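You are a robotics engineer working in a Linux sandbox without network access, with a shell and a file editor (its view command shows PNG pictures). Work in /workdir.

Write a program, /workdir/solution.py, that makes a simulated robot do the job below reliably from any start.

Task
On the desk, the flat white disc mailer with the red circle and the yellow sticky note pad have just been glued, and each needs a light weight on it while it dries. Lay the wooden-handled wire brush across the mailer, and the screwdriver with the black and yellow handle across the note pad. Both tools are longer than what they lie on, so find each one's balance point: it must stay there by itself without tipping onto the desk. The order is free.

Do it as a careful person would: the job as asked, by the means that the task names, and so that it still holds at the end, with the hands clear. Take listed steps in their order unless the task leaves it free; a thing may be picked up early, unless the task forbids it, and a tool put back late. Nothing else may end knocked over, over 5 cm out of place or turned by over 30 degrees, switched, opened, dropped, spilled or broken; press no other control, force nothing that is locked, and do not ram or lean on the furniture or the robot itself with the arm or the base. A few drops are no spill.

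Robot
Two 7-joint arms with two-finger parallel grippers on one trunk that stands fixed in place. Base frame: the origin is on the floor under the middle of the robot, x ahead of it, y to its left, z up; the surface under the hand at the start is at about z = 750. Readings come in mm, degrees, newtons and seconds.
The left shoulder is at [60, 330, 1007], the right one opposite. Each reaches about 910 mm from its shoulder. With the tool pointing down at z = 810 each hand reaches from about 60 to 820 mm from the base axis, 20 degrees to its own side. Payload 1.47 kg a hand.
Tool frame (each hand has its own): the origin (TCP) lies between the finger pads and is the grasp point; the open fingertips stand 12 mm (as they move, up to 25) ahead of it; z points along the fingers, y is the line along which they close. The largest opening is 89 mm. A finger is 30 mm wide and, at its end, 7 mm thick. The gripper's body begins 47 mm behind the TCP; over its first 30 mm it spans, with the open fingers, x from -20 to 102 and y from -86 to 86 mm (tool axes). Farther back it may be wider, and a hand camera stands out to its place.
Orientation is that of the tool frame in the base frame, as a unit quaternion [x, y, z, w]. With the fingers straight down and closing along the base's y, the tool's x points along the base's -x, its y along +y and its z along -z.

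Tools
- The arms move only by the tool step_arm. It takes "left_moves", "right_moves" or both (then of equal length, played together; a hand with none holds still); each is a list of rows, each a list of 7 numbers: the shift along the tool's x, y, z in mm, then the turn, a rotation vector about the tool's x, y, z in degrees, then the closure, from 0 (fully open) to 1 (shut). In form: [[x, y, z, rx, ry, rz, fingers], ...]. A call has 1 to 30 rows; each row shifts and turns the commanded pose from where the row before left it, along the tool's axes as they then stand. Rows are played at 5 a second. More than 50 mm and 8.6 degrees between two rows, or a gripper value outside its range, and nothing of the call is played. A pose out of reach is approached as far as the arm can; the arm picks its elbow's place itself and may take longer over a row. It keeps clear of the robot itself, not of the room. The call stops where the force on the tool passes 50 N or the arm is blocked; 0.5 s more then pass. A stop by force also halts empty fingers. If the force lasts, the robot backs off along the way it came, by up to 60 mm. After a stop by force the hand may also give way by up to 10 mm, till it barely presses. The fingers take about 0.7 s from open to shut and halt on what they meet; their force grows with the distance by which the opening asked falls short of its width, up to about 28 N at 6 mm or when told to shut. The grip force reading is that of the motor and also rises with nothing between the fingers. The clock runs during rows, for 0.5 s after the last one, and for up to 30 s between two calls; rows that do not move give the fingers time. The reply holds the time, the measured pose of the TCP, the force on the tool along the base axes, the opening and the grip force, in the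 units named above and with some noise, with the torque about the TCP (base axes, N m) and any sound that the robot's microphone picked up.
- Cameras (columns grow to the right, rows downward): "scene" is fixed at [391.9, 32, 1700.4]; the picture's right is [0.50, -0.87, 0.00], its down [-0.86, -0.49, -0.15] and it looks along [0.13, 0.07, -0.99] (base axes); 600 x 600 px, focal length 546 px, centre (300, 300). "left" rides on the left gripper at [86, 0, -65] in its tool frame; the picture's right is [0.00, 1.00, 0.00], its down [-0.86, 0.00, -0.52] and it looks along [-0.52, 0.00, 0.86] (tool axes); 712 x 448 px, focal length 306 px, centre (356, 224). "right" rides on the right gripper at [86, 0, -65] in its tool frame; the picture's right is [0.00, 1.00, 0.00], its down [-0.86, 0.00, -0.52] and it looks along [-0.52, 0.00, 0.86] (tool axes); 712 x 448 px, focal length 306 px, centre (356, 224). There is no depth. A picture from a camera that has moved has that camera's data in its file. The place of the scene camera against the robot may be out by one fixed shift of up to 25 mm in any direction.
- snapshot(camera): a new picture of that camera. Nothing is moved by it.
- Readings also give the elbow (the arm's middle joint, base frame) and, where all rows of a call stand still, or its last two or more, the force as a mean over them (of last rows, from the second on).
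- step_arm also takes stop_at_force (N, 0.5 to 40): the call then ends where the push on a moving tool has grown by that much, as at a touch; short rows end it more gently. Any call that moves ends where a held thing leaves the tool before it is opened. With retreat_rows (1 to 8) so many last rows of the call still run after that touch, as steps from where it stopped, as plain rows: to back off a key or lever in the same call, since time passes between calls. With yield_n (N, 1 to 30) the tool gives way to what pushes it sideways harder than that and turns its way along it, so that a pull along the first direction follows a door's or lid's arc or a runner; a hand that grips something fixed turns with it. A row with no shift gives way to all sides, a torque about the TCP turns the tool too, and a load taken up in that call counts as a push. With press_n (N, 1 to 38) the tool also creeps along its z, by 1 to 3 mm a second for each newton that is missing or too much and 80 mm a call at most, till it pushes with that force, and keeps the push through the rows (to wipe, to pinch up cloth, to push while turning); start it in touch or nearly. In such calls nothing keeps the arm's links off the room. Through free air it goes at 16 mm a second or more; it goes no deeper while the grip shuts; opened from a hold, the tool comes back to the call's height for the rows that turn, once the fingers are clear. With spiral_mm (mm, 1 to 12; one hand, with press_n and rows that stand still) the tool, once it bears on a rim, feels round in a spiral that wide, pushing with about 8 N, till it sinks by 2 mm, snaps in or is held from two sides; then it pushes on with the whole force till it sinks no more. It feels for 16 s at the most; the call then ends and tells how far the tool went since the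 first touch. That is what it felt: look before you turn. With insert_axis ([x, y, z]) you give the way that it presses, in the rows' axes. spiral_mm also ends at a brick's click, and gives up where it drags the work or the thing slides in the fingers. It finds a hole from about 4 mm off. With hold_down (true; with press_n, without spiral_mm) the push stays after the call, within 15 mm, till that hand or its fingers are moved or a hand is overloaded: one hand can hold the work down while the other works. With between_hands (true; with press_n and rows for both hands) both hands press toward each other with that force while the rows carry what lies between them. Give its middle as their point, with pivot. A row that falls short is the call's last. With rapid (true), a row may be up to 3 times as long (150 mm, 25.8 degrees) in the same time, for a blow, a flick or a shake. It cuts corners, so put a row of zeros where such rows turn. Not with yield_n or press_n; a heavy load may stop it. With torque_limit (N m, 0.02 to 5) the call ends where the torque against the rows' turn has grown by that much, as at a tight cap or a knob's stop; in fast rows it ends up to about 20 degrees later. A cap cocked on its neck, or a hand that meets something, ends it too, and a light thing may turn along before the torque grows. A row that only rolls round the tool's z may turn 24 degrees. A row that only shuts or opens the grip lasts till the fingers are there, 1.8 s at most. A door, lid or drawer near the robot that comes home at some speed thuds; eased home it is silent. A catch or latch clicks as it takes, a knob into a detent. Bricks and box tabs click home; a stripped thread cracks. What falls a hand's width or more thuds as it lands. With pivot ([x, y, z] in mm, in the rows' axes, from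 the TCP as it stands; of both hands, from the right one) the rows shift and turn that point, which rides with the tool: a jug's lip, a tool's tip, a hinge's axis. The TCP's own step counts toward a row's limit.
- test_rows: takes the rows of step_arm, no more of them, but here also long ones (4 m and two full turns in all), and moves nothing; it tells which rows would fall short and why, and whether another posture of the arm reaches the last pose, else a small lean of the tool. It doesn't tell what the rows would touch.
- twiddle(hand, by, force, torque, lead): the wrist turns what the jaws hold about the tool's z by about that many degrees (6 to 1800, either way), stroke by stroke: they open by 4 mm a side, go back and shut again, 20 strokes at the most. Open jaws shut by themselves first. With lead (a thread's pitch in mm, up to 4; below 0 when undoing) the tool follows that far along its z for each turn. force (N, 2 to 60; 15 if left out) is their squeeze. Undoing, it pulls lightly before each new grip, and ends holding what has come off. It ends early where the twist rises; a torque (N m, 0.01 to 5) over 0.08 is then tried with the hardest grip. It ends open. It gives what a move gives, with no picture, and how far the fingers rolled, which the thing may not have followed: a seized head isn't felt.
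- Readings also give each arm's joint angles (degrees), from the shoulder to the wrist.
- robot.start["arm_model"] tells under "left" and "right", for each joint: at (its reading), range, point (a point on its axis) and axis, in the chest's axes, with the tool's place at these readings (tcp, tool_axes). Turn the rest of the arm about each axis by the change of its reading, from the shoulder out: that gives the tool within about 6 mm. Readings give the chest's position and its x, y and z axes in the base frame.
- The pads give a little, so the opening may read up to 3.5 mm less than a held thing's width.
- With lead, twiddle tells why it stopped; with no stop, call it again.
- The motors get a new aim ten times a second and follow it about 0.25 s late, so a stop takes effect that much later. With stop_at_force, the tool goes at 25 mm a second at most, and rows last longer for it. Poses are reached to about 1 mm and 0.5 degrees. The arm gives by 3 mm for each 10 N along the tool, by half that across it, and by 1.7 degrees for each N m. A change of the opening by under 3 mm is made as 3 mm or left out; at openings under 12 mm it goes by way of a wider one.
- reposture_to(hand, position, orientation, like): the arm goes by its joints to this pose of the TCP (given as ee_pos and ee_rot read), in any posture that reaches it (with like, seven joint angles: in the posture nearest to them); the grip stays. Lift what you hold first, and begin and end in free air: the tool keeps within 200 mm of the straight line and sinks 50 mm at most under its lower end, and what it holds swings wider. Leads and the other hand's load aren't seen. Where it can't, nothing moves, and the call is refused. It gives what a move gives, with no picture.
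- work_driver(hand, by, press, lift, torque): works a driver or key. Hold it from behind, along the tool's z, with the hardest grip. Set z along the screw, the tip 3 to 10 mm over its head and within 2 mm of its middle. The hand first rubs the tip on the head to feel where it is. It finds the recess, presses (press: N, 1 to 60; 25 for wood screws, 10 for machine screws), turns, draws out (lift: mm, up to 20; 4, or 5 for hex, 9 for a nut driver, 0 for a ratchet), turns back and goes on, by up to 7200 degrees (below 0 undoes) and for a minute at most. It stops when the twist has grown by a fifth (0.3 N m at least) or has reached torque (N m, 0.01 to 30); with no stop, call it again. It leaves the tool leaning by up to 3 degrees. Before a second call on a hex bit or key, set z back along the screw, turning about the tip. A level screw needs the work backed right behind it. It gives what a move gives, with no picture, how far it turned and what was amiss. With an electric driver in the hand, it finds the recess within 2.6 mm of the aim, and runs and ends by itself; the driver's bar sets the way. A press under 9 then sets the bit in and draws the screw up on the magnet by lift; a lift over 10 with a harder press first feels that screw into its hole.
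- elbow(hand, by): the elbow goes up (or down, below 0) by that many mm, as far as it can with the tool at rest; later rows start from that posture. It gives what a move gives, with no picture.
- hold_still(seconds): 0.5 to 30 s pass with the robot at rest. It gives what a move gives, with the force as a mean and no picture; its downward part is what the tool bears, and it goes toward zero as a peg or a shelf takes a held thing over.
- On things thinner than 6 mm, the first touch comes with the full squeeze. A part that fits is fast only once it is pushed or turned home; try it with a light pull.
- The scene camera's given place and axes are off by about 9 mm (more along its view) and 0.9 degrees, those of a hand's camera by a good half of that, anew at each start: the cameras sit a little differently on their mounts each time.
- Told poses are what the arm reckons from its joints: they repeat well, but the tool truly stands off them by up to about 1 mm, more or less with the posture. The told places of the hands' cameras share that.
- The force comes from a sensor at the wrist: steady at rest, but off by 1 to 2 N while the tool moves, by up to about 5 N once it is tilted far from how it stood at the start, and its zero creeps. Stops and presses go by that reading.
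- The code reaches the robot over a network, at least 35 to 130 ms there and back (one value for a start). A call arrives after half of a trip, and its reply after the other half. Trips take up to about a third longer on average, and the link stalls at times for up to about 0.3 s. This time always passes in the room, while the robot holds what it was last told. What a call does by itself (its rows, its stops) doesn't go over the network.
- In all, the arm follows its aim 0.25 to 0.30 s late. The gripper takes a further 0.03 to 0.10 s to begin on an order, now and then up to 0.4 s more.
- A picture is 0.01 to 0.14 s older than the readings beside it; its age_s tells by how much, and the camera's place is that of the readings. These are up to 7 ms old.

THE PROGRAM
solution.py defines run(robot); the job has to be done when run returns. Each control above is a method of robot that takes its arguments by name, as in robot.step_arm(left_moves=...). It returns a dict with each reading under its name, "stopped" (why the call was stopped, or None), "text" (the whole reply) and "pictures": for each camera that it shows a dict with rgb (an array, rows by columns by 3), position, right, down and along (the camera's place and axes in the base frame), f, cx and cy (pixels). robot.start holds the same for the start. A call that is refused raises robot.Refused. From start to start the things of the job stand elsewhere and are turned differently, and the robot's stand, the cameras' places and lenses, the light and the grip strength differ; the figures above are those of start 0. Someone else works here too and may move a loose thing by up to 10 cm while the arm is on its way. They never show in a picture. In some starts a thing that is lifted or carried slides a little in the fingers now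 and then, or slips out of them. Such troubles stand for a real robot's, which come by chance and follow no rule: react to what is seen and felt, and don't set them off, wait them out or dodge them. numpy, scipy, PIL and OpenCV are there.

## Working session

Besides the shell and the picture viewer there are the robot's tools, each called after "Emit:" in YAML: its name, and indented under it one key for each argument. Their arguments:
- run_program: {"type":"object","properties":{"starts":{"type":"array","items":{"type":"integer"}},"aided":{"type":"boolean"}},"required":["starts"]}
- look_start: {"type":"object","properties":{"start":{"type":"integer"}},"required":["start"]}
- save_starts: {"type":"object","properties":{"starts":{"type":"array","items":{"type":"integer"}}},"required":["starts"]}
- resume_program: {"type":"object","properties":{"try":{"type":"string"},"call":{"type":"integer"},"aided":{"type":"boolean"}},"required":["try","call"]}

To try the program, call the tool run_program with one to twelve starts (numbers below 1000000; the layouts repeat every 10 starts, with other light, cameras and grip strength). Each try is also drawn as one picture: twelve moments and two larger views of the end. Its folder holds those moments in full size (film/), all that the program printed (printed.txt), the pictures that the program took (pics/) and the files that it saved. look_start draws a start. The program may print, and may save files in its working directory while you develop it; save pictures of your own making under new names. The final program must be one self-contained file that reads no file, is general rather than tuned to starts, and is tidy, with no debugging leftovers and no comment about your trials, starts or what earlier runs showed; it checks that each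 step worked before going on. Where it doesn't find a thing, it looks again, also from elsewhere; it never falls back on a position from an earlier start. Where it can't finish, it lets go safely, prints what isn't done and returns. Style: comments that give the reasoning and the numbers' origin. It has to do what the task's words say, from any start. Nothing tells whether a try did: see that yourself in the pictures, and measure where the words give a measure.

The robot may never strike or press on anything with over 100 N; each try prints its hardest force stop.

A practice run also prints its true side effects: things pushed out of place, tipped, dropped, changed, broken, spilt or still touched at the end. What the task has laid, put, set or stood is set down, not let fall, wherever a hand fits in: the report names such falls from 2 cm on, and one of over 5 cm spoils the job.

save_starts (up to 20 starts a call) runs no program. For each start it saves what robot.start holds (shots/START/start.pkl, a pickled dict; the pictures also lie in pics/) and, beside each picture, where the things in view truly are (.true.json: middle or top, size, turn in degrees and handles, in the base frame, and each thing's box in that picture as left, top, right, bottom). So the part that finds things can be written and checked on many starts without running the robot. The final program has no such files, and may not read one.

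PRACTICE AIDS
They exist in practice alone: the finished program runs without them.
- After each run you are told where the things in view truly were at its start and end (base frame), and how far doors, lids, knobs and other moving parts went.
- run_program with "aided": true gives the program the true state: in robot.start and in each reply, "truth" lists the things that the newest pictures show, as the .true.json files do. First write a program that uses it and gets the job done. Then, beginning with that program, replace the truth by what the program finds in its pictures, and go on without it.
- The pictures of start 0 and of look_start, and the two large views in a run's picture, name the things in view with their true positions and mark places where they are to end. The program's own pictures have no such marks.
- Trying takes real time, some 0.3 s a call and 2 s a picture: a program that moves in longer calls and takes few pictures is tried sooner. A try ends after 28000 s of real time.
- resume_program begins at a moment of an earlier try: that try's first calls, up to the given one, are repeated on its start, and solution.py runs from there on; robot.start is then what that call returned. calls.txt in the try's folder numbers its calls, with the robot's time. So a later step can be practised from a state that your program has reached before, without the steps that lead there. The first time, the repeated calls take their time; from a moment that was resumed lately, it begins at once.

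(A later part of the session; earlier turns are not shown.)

```bash
cd /workdir; ls; ls dev runs
```

```text
dev
pics
runs
shots
solution.py
start0
dev:
base.py
build.sh
cal_003_start3.pkl
cal_003_start7.pkl
cal_003_start8.pkl
cal_004_start7.pkl
calib.py
data.py
digest.py
fit1.py
fit2.py
fit3.py
main.py
main_v1.py
sheet.py
show.py
t_find.py
t_fing.py
t_plan.py
t_scene.py
views.py
vis.py
wrap.py
x_slip.py

runs:
002_start0
003_start3
003_start7
003_start8
004_start7
005_start10
006_start0
006_start1
007_start2
007_start3
007_start4
007_start5
007_start6
007_start7
007_start8
007_start9
008_start4
009_start11
009_start12
009_start13
009_start14
009_start15
009_start16
009_start19
009_start20
```

```bash
cd /workdir; sed -n 1,520p dev/main.py
```

```text
"""Lay the screwdriver across the sticky note pad and the wire brush across the disc mailer.

Each thing is a small 3-D model whose outline is fitted to the pictures: the scene camera tells
roughly where it is, a hand camera exactly. A tool is gripped near its balance point, carried
low, set down by touch with that point over its base, and looked at again once it is free.
Things may be moved or slip, so each is looked at just before the hand commits to it, and a job
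that goes wrong begins anew from what is then seen.

Lengths are in mm, angles in degrees, forces in N; places are in the base frame unless noted.
"""
from collections import namedtuple
from dataclasses import dataclass, replace
from itertools import islice, product

import cv2
import numpy as np
from scipy.spatial import ConvexHull
from scipy.spatial.transform import Rotation

DESK = 750.0
WORK_AREA = ((240, -560), (960, 330))  # corners of the part of the desk that the hands reach
UP = np.array([0.0, 0.0, 1.0])
OPEN = 89.0  # the fingers' largest opening
SIDES = {"left": 1, "right": -1}


class Trouble(Exception):
    """A step did not work; the job has to be looked at anew."""


def rot_z(degrees):
    c, s = np.cos(np.radians(degrees)), np.sin(np.radians(degrees))
    return np.array([[c, -s, 0], [s, c, 0], [0, 0, 1]])


def rot_y(degrees):
    c, s = np.cos(np.radians(degrees)), np.sin(np.radians(degrees))
    return np.array([[c, 0, s], [0, 1, 0], [-s, 0, c]])


def wrap(degrees):
    return (degrees + 180) % 360 - 180


def ramp(x, zero, one):
    return np.clip((x - zero) / (one - zero), 0, 1)


def grid(*reaches):
    """All combinations of nine even steps within each of the reaches."""
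    steps = np.meshgrid(*[np.linspace(-reach, reach, 9) for reach in reaches])
    return np.stack(steps, -1).reshape(-1, len(reaches))


# ---------------------------------------------------------------------------------------------
# Models. Sizes are measured on the things. A model's origin is under its middle, z is up, and a
# tool's x runs from its handle to its working end.

# A convex piece. One without colour only takes up room; a higher layer is drawn over a lower.
Part = namedtuple("Part", "colour points layer", defaults=[0])


@dataclass(eq=False)
class Shape:
    name: str
    parts: list
    twins: tuple = (0,)        # turns about `middle` that only its exact outline tells apart
    middle: tuple = (0, 0, 0)  # the middle of what shows well in a picture
    top: float = 0             # of a base: the height of the face that bears the tool
    balance: float = 0         # of a tool: the x at which it tips over an edge
    grips: tuple = ()          # of a tool: (x, width) of places with parallel sides
    grip_height: float = 0     # of a tool: the TCP's height over its underside


def box(xs, ys, zs):
    return np.array(list(product(xs, ys, zs)), float)


def circle(radius):
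    angles = np.radians(np.arange(0, 360, 15))
    return radius * np.c_[np.cos(angles), np.sin(angles)]


def oval_bar(*profile):
    """A piece of the screwdriver from (x, half width) pairs; it is 31 high where 34 wide."""
    return np.array([(x, y, 15.5 + 0.91 * z) for x, radius in profile for y, z in circle(radius)])


def wooden_bar(*profile):
    """A piece of the brush from (x, half width) pairs: 14 thick and bevelled, on 20 mm bristles,
    with the handle rising by 6 more."""
    section = ((2, 20), (0, 22), (0, 31), (3, 34))
    return np.vstack([box([x], (bevel - half, half - bevel), [z + np.interp(x, (-137, -12, 9), (6, 2, 0))])
                      for x, half in profile for bevel, z in section])


def on_its_side(brush, side):
    """The brush as it may lie after a fall; its 14 mm handle is then the place to hold it."""
    roll = Rotation.from_euler("x", 90 * side, degrees=True)
    parts = [Part(part.colour or "black", roll.apply(part.points - 29 * UP) + 15 * UP)
             for part in brush.parts]
    return replace(brush, parts=parts, grips=((-20, 14), (-55, 14)), grip_height=29)


# The steel shaft outweighs most of the handle, so the screwdriver balances at its collar. The
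# fingertips stand 23 mm ahead of the TCP: at a height of 29 they clear the desk by 6.
SCREWDRIVER = Shape("screwdriver", [
    Part("yellow", oval_bar((-108, 4), (-106.5, 9), (-104, 13), (-100, 16), (-95, 17), (-89, 17))),
    Part("black", oval_bar((-89, 17), (-48, 16), (-38, 14.5), (-26, 12.5))),
    Part("yellow", oval_bar((-26, 12.5), (-9, 13), (-4, 11.5), (-2, 7))),
    Part(None, oval_bar((-2, 3), (107, 3)))],
    twins=(0, 180), middle=(-55, 0, 0), balance=-12, grips=((-42, 33),), grip_height=29)

# The brush stands on its bristles, and their steel draws its balance point into the head.
BRUSH = Shape("wire brush", [
    Part("wood", wooden_bar((-137, 4), (-133, 9.5), (-126, 12), (-60, 11), (-12, 9.5))),
    Part("wood", wooden_bar((-12, 9.5), (9, 14.5), (18, 15), (116, 15), (125, 11.5), (130, 5))),
    Part(None, box((10, 120), (-11, 11), (0, 20)), -1)],
    twins=(0, 180), balance=35, grips=((35, 30), (-25, 21), (-55, 21), (-85, 22)), grip_height=42)
FALLEN_BRUSHES = [on_its_side(BRUSH, side) for side in (1, -1)]

MAILER = Shape("disc mailer", [
    Part("white", box((-75, 75), (-75, 75), (0, 12))),
    Part("white", box((-75, 75), (-75, 75), [12]), 1),
    Part("red", np.array([(26 + x, y, 12) for x, y in circle(31)]), 2)], top=12)

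# The pad's top sheet, as (y, z): stuck down along +y, and curled up stiffly toward -y.
SHEET = ((38, 6), (-2, 6), (-13, 7.3), (-25, 11.3), (-36, 18))
PAD = Shape("note pad", [Part("paper", box((-38, 38), (-38, 38), (0, 6)))] + [
    Part("paper", np.array([(x, y, z) for x in (-38, 38) for y, z in strip], float), 1)
    for strip in zip(SHEET, SHEET[1:])], twins=(0, 90, 180, 270), top=6)

# The mixer is wired in place, so its red stripe locates all that stays put: its body with the
# knobs, its plugs, the top of the high desk on the left, and this desk's front and left edges.
MIXER = Shape("mixer", [
    Part("red", box((-7, 7), (-114, 114), [45]), 1),
    Part(None, box((-144, 61), (-118, 118), (0, 55))),
    Part(None, box((15, 110), (-100, 112), (0, 140))),
    Part(None, box((-140, 400), (547, 900), (170, 205)))], middle=(-90, 0, 0))
DESK_FRONT, DESK_LEFT = -300, 475

BASES = {SCREWDRIVER: PAD, BRUSH: MAILER}


@dataclass(eq=False)
class Thing:
    """A shape at a place, and how well (0 to 1) a picture bears that out."""
    shape: Shape
    position: np.ndarray
    yaw: float
    score: float = 0.0

    @classmethod
    def pinned(cls, shape, local, place, yaw):
        """The shape with its own point `local` at `place`."""
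        return cls(shape, place - rot_z(yaw) @ local, yaw)

    def at(self, local):
        return self.position + np.asarray(local, float) @ rot_z(self.yaw).T

    def local(self, place):
        return (place - self.position) @ rot_z(self.yaw)

    def balance_point(self):
        return self.at((self.shape.balance, 0, 0))

    def parts(self):
        return [part._replace(points=self.at(part.points)) for part in self.shape.parts]


def finger_parts(position, rotation, opening):
    """Both fingers: 30 x 7 mm plates with round corners, and the links behind them."""
    tip = np.interp(opening, (0, 33, 67, OPEN), (24, 23, 18, 12))  # they swing forward to shut
    parts = []
    for side in (-1, 1):
        def span(near, far):
            return side * (opening / 2 + np.array([near, far]))
        plate = np.vstack([box((-x, x), span(0, 7), [tip - z])
                           for x, z in ((11, 0), (13.8, 1.2), (15, 4), (15, 44))])
        rib = box((-10, 10), span(5, 14), (tip - 12, tip - 60))
        link = box((-14, 14), span(0, 45), (tip - 38, tip - 70))
        parts += [Part(colour, position + points @ rotation.T)
                  for colour, points in (("black", plate), (None, rib), (None, link))]
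    return parts


# ---------------------------------------------------------------------------------------------
# Seeing

# Ranges of log(red / green), of log(green / blue) and of green. The ratios don't depend on the
# light's strength, and the ranges leave room for a camera's colour cast.
COLOURS = {
    "paper": ((-0.08, 0.11), (0.30, 0.75), (45, 255)),
    "white": ((-0.06, 0.16), (-0.05, 0.19), (80, 255)),
    "red": ((0.45, 2.0), (-0.12, 0.12), (5, 255)),
    "yellow": ((0.05, 0.32), (0.54, 1.5), (35, 255)),
    "black": ((-0.03, 0.18), (0.0, 0.20), (10, 130)),
    "wood": ((0.20, 0.37), (0.26, 0.48), (60, 255))}

# Scores: a thing in plain view reaches 0.3 to 0.7, grain and glare on the desk stay near 0.1.
FOUND, PLAIN = 0.22, 0.38


def grown(mask, radius):
    return cv2.dilate(mask, cv2.getStructuringElement(cv2.MORPH_ELLIPSE, (2 * radius + 1,) * 2))


def sample(image, pixels):
    return cv2.remap(image, np.float32(pixels), None, cv2.INTER_LINEAR)


class View:
    """A picture with its camera. `clear` is 1 where nothing known stands in the way."""

    def __init__(self, picture, shift=0.0):
        self.position = np.asarray(picture["position"], float) + shift
        self.axes = np.array([picture[key] for key in ("right", "down", "along")], float)
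        self.f = picture["f"]
        self.centre = np.array([picture["cx"], picture["cy"]]) - 0.5
        self.rgb = cv2.GaussianBlur(np.float32(picture["rgb"]), (0, 0), 0.8)
        # Edges are judged against the brightness around them, so that they count in shade too.
        self.light = cv2.blur(cv2.dilate(self.rgb.max(2), np.ones((11, 11))), (5, 5))
        self.clear = np.ones(self.rgb.shape[:2], np.float32)
        self.likenesses = {}

    def project(self, points):
        local = (points - self.position) @ self.axes.T
        return self.centre + self.f * local[..., :2] / np.maximum(local[..., 2:], 5)

    def scale(self, point):
        """Pixels per mm at that point."""
        return self.f / np.linalg.norm(point - self.position)

    def hull(self, points):
        pixels = np.float32(self.project(points))
        order = cv2.convexHull(pixels, returnPoints=False)[:, 0]
        return points[order], pixels[order]

    def mask(self, parts):
        mask = np.zeros(self.clear.shape, np.uint8)
        for part in parts:
            cv2.fillConvexPoly(mask, np.int32(np.round(self.hull(part.points)[1])), 1)
        return mask

    def hide(self, parts):
        self.clear[grown(self.mask(parts), 4) > 0] = 0

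    def likeness(self, colour):
        """For each pixel, how well (0 to 1) it matches the colour."""
        if colour not in self.likenesses:
            (a0, a1), (b0, b1), (g0, g1) = COLOURS[colour]
            logs, green = np.log(self.rgb + 10), self.rgb[..., 1]
            a, b = logs[..., 0] - logs[..., 1], logs[..., 1] - logs[..., 2]
            paling = 0.15 * ramp(green, 190, 245)  # overexposure pales every colour
            a0, b0 = a0 - paling, b0 - paling
            if colour == "paper":  # it may turn plain white, but is then less red than the floor
                b0 = b0 + paling * np.interp(a, (0.02, 0.06), (-1, 1))
            self.likenesses[colour] = np.float32(
                ramp(a, a0 - 0.08, a0) * ramp(a, a1 + 0.08, a1)
                * ramp(b, b0 - 0.1, b0) * ramp(b, b1 + 0.1, b1)
                * ramp(green, 0.6 * g0, g0) * ramp(green, 1.3 * g1, g1))
        return self.likenesses[colour]

    def contrast(self, pixels, offsets):
        """The change of colour across each pixel, as a share of the brightness there."""
        step = sample(self.rgb, pixels + offsets) - sample(self.rgb, pixels - offsets)
        return np.abs(step).mean(-1) / (sample(self.light, pixels) + 25)


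def outline(view, parts, spacing=3.0):
    """Points on the parts' visible outline, with their outward normals in the picture."""
    hulls = [view.hull(part.points) for part in parts]
    points, normals, colours = [], [], []
    for part, (corners, pixels) in zip(parts, hulls):
        if part.colour is None:
            continue
        # A neighbour hides the outline, except for the seam on top where the colour changes.
        covers = [(hull[1], other.points[:, 2].mean() + 4 if other.colour not in (None, part.colour) else np.inf)
                  for other, hull in zip(parts, hulls) if other is not part and other.layer >= part.layer]
        sides, drawn = np.roll(corners, -1, 0) - corners, np.roll(pixels, -1, 0) - pixels
        lengths = np.linalg.norm(sides, axis=1)
        ends = np.cumsum(lengths)
        along = np.arange(spacing / 2, ends[-1], spacing)
        k = np.searchsorted(ends, along)
        spots = corners[k] + sides[k] * (1 - (ends[k] - along) / lengths[k])[:, None]
        outward = drawn[k, ::-1] * (1, -1) / (np.linalg.norm(drawn[k], axis=1)[:, None] + 1e-9)
        for spot, normal, beside in zip(spots, outward, view.project(spots) + outward):
            if all(spot[2] > seam or cv2.pointPolygonTest(cover, beside.tolist(), False) < 0
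                   for cover, seam in covers):
                points.append(spot)
                normals.append(normal)
                colours.append(part.colour)
    return np.array(points), np.array(normals), np.array(colours)


def edge_evidence(view, points, normals, colours, span):
    """For rows of outline points: how much each lies on an edge that runs its way and has its
    colour inside, and whether it can be seen at all."""
    pixels, across = view.project(points), span * normals
    along = across[:, ::-1] * (1, -1)
    strength = np.maximum(view.contrast(pixels, across) - view.contrast(pixels, along) / 2, 0)
    strength /= strength + 0.15  # saturates, so that a few harsh edges can't outvote the rest
    inner, outer = pixels - across - normals, pixels + across + normals
    for colour in set(colours):
        own, likeness = colours == colour, view.likeness(colour)
        strength[:, own] *= ((0.4 + 0.6 * sample(likeness, inner[:, own]))
                             * (1 - 0.3 * sample(likeness, outer[:, own])))
    seen = sample(view.clear, inner) * sample(view.clear, outer) > 0.99
    return strength * seen, seen


def agreement(view, thing):
    """How well the thing's outline and colours agree with the picture, from 0 to 1."""
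    parts = thing.parts()
    points, normals, colours = outline(view, parts)
    span = max(1.5, view.scale(thing.position))
    strength, seen = edge_evidence(view, points[None], normals, colours, span)
    edges = strength.sum() / max(seen.sum(), 0.55 * seen.size)  # a mere glimpse proves little
    shares, weights, covered = [0], [1e-6], view.clear == 0
    for colour in dict.fromkeys(part.colour for part in reversed(parts) if part.colour):
        area = (view.mask([part for part in parts if part.colour == colour]) > 0) & ~covered
        covered |= area
        if area.any():  # each colour counts alike, once 300 square mm of it are in view
            shares.append(view.likeness(colour)[area].mean())
            weights.append(min(area.sum() / view.scale(thing.position) ** 2, 300))
    return float(edges * np.average(shares, weights=weights))


def refine(view, thing):
    """Shift and turn the thing, in ever finer steps, till its outline lies on the picture's edges."""
    radius = max(np.abs(part.points).max() for part in thing.shape.parts if part.colour)
    for reach in (6, 2.5, 0.8):
        steps = grid(reach, reach, np.degrees(reach / radius))
        turns = Rotation.from_euler("z", steps[:, 2:], degrees=True).as_matrix()
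        places = thing.position + steps * (1, 1, 0)
        points, normals, colours = outline(view, thing.parts())
        moved = (points - thing.position) @ turns.transpose(0, 2, 1) + places[:, None]
        span = max(1.2, 0.3 * reach * view.scale(thing.position))
        strength, seen = edge_evidence(view, moved, normals, colours, span)
        # Hidden points count as middling, and of equal fits the nearest wins.
        best = np.argmax(np.where(seen, strength, 0.25).mean(1) - 1e-4 * np.abs(steps).sum(1))
        thing = Thing(thing.shape, places[best], wrap(thing.yaw + steps[best, 2]))
    return replace(thing, score=agreement(view, thing))


def rough_matches(view, shape, area, floor, cell=3.0):
    """The places in the area where the shape's colours, seen from above, match, the best first."""
    parts = [part for part in shape.parts if part.colour]
    corners = np.vstack([part.points for part in parts])
    half = int(np.linalg.norm(corners[:, :2], axis=1).max() / cell) + 6
    xs, ys = (np.arange(low - half * cell, high + half * cell, cell) for low, high in zip(*area))
    heights = np.full((len(ys), len(xs)), floor + corners[:, 2].mean())
    pixels = view.project(np.stack([*np.meshgrid(xs, ys), heights], -1))
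    colours = list(dict.fromkeys(part.colour for part in parts))
    # What can't be seen is 0, between a match (0.6) and a mismatch (-0.4).
    plans = [sample((view.likeness(colour) - 0.4) * view.clear, pixels) for colour in colours]
    yaws = np.arange(0.0, 90 if shape is PAD else 360, 6)
    scores = np.zeros((len(yaws), len(ys), len(xs)), np.float32)
    for score, yaw in zip(scores, yaws):
        labels = np.zeros((2 * half + 1,) * 2, np.uint8)
        for part in parts:
            cells = np.int32(np.round((part.points @ rot_z(yaw).T)[:, :2] / cell + half))
            cv2.fillConvexPoly(labels, cv2.convexHull(cells), colours.index(part.colour) + 1)
        for label, (colour, plan) in enumerate(zip(colours, plans), 1):
            inside = np.float32(labels == label)
            around = grown(inside, 4) - inside
            kernel = inside / inside.sum() - around / around.sum()
            weight = 0.4 if colour == "black" else 1  # black says little on a dark desk
            score += weight * cv2.filter2D(plan, -1, kernel, borderType=cv2.BORDER_CONSTANT)
    scores = scores[:, half:-half, half:-half]
    best = scores.max(0)
    for _ in range(12):
        row, column = np.unravel_index(best.argmax(), best.shape)
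        place = np.array([xs[column + half], ys[row + half], floor])
        yield Thing(shape, place, yaws[scores[:, row, column].argmax()])
        cv2.circle(best, (int(column), int(row)), int(40 / cell), -9, -1)


def twins(thing):
    middle = thing.shape.middle
    return [Thing.pinned(thing.shape, middle, thing.at(middle), thing.yaw + turn)
            for turn in thing.shape.twins]


def turned_like(thing, earlier):
    return min(twins(thing), key=lambda twin: abs(wrap(twin.yaw - earlier.yaw)))


def same_place(thing, earlier):
    """Whether two sightings differ by no more than twice a hand camera's error."""
    return np.linalg.norm(thing.position - earlier.position) < 8 and abs(wrap(thing.yaw - earlier.yaw)) < 5


def find(view, shape, hint=None, plausible=bool):
    """The best fit of the shape, or None. With a hint, only the desk around that is searched:
    100 mm that it may have been moved, and 40 for the cameras' errors."""
    area = (hint.position[:2] - 140, hint.position[:2] + 140) if hint else WORK_AREA
    floor = hint.position[2] if hint else DESK

    def guesses(model, count):
        return list(islice(filter(plausible, rough_matches(view, model, area, floor)), count))

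    def best_fit(roughs):
        if shape is PAD:  # most views don't show which side is curled: that stays as it is known
            roughs = [turned_like(rough, hint or rough) for rough in roughs]
        else:
            roughs = [twin for rough in roughs for twin in twins(rough)]
        fits = [refine(view, rough) for rough in roughs]
        return max((fit for fit in fits if fit.score > FOUND), key=lambda fit: fit.score, default=None)

    best = best_fit(guesses(shape, 3) + ([hint] if hint else []))
    if shape is BRUSH and not (best and best.score > PLAIN):
        best = best_fit([guess for fallen in FALLEN_BRUSHES for guess in guesses(fallen, 2)]
                        + ([best] if best else []))
    if shape is MIXER and best:
        best.yaw = wrap(2 * best.yaw) / 2  # the stripe looks the same both ways; the knobs face us
    return best


# ---------------------------------------------------------------------------------------------
# Planning

class Pose(namedtuple("Pose", "position turn lean")):
    """A hand that points down. `turn` is the direction of its camera's side; `lean` tips the
    fingers toward that side, about the line along which they close."""

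    def rotation(self):
        return rot_z(self.turn) @ rot_y(-self.lean) @ np.diag([1, -1, -1])

    def shifted(self, shift):
        return self._replace(position=self.position + shift)

    def at_height(self, z):
        return self.shifted((z - self.position[2]) * UP)


class Grasp(namedtuple("Grasp", "hand x width flip lean")):
    """A hold across a tool at its `x`; `flip` is 180 with the camera on the handle's side."""

    def pose(self, tool):
        return Pose(tool.at((self.x, 0, tool.shape.grip_height)), tool.yaw + self.flip, self.lean)


class Obstacle:
    """A part as an upright prism."""

    def __init__(self, part):
        self.sides = ConvexHull(part.points[:, :2]).equations
        self.bottom, self.top = part.points[:, 2].min(), part.points[:, 2].max()

    def gap(self, points):
        """The least distance of the points from it, seen from above; below 0 inside it."""
        return (points[:, :2] @ self.sides[:, :2].T + self.sides[:, 2]).max(1).min(initial=np.inf)


def obstacles_of(things):
    return [Obstacle(part) for thing in things for part in thing.parts()]


HOVER = 50  # over a grasp: the fingertips clear the tool, and the camera sees all around it
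SLACK = 16  # the open fingers' room round a tool: 8 mm a side, three times a hand camera's error


def shoulder(hand):
    return np.array([60, 330 * SIDES[hand], 1007.0])


def heading(hand, position):
    x, y, _ = position - shoulder(hand)
    return np.degrees(np.arctan2(y, x))


def twist(hand, pose):
    """About what the last joint reads: 0 with the camera away from the shoulder, ends at 175."""
    return wrap(pose.turn - heading(hand, pose.position))


def spare_reach(hand, pose):
    """How far the arm is from full stretch. By the arm's model the wrist joint lies 247 mm behind
    the TCP and 76 toward the shoulder, and at most 649 from the shoulder."""
    axis = pose.rotation()[:, 2]
    flange = pose.position - 247 * axis - shoulder(hand)
    outward = flange - (flange @ axis) * axis
    return 649 - np.linalg.norm(flange - 76 * outward / np.linalg.norm(outward))


def within_reach(hand, pose):
    """A pose to look from, drawn toward the shoulder as far as need be."""
    inward = -rot_z(heading(hand, pose.position))[:, 0]
    while spare_reach(hand, pose) < 20:
        pose = pose.shifted(10 * inward)
    return pose


def footprint(shape):
    """Points round a tool, about 15 mm apart."""
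    points = []
    for part in shape.parts:
        hull = cv2.approxPolyDP(cv2.convexHull(np.float32(part.points[:, :2])), 1.0, True)[:, 0]
        for a, b in zip(hull, np.roll(hull, -1, 0)):
            points.extend(np.linspace(a, b, int(np.linalg.norm(b - a) / 15) + 1, endpoint=False))
    return np.c_[points, np.zeros(len(points))]


def slant_on_pad(tool, pad):
    """By how much the screwdriver's tip is turned toward the curl, from lying alongside it."""
    return np.degrees(np.arcsin(np.sin(np.radians(pad.yaw - tool.yaw))))


def is_over(tool, base):
    return np.abs(base.local(tool.balance_point())[:2]).max() < base.shape.parts[0].points.max()


def lies_well(tool, base):
    """Whether the tool's balance point is well inside the base's flat face, clear of any curl:
    the places of places_on(), with some 8 mm and 8 degrees to spare."""
    x, y, _ = base.local(tool.balance_point())
    if base.shape is PAD:
        ahead = x if abs(wrap(tool.yaw - base.yaw)) < 90 else -x
        return -16 < ahead < 28 and 0 < y < 28 and -23 < slant_on_pad(tool, base) < 50
```

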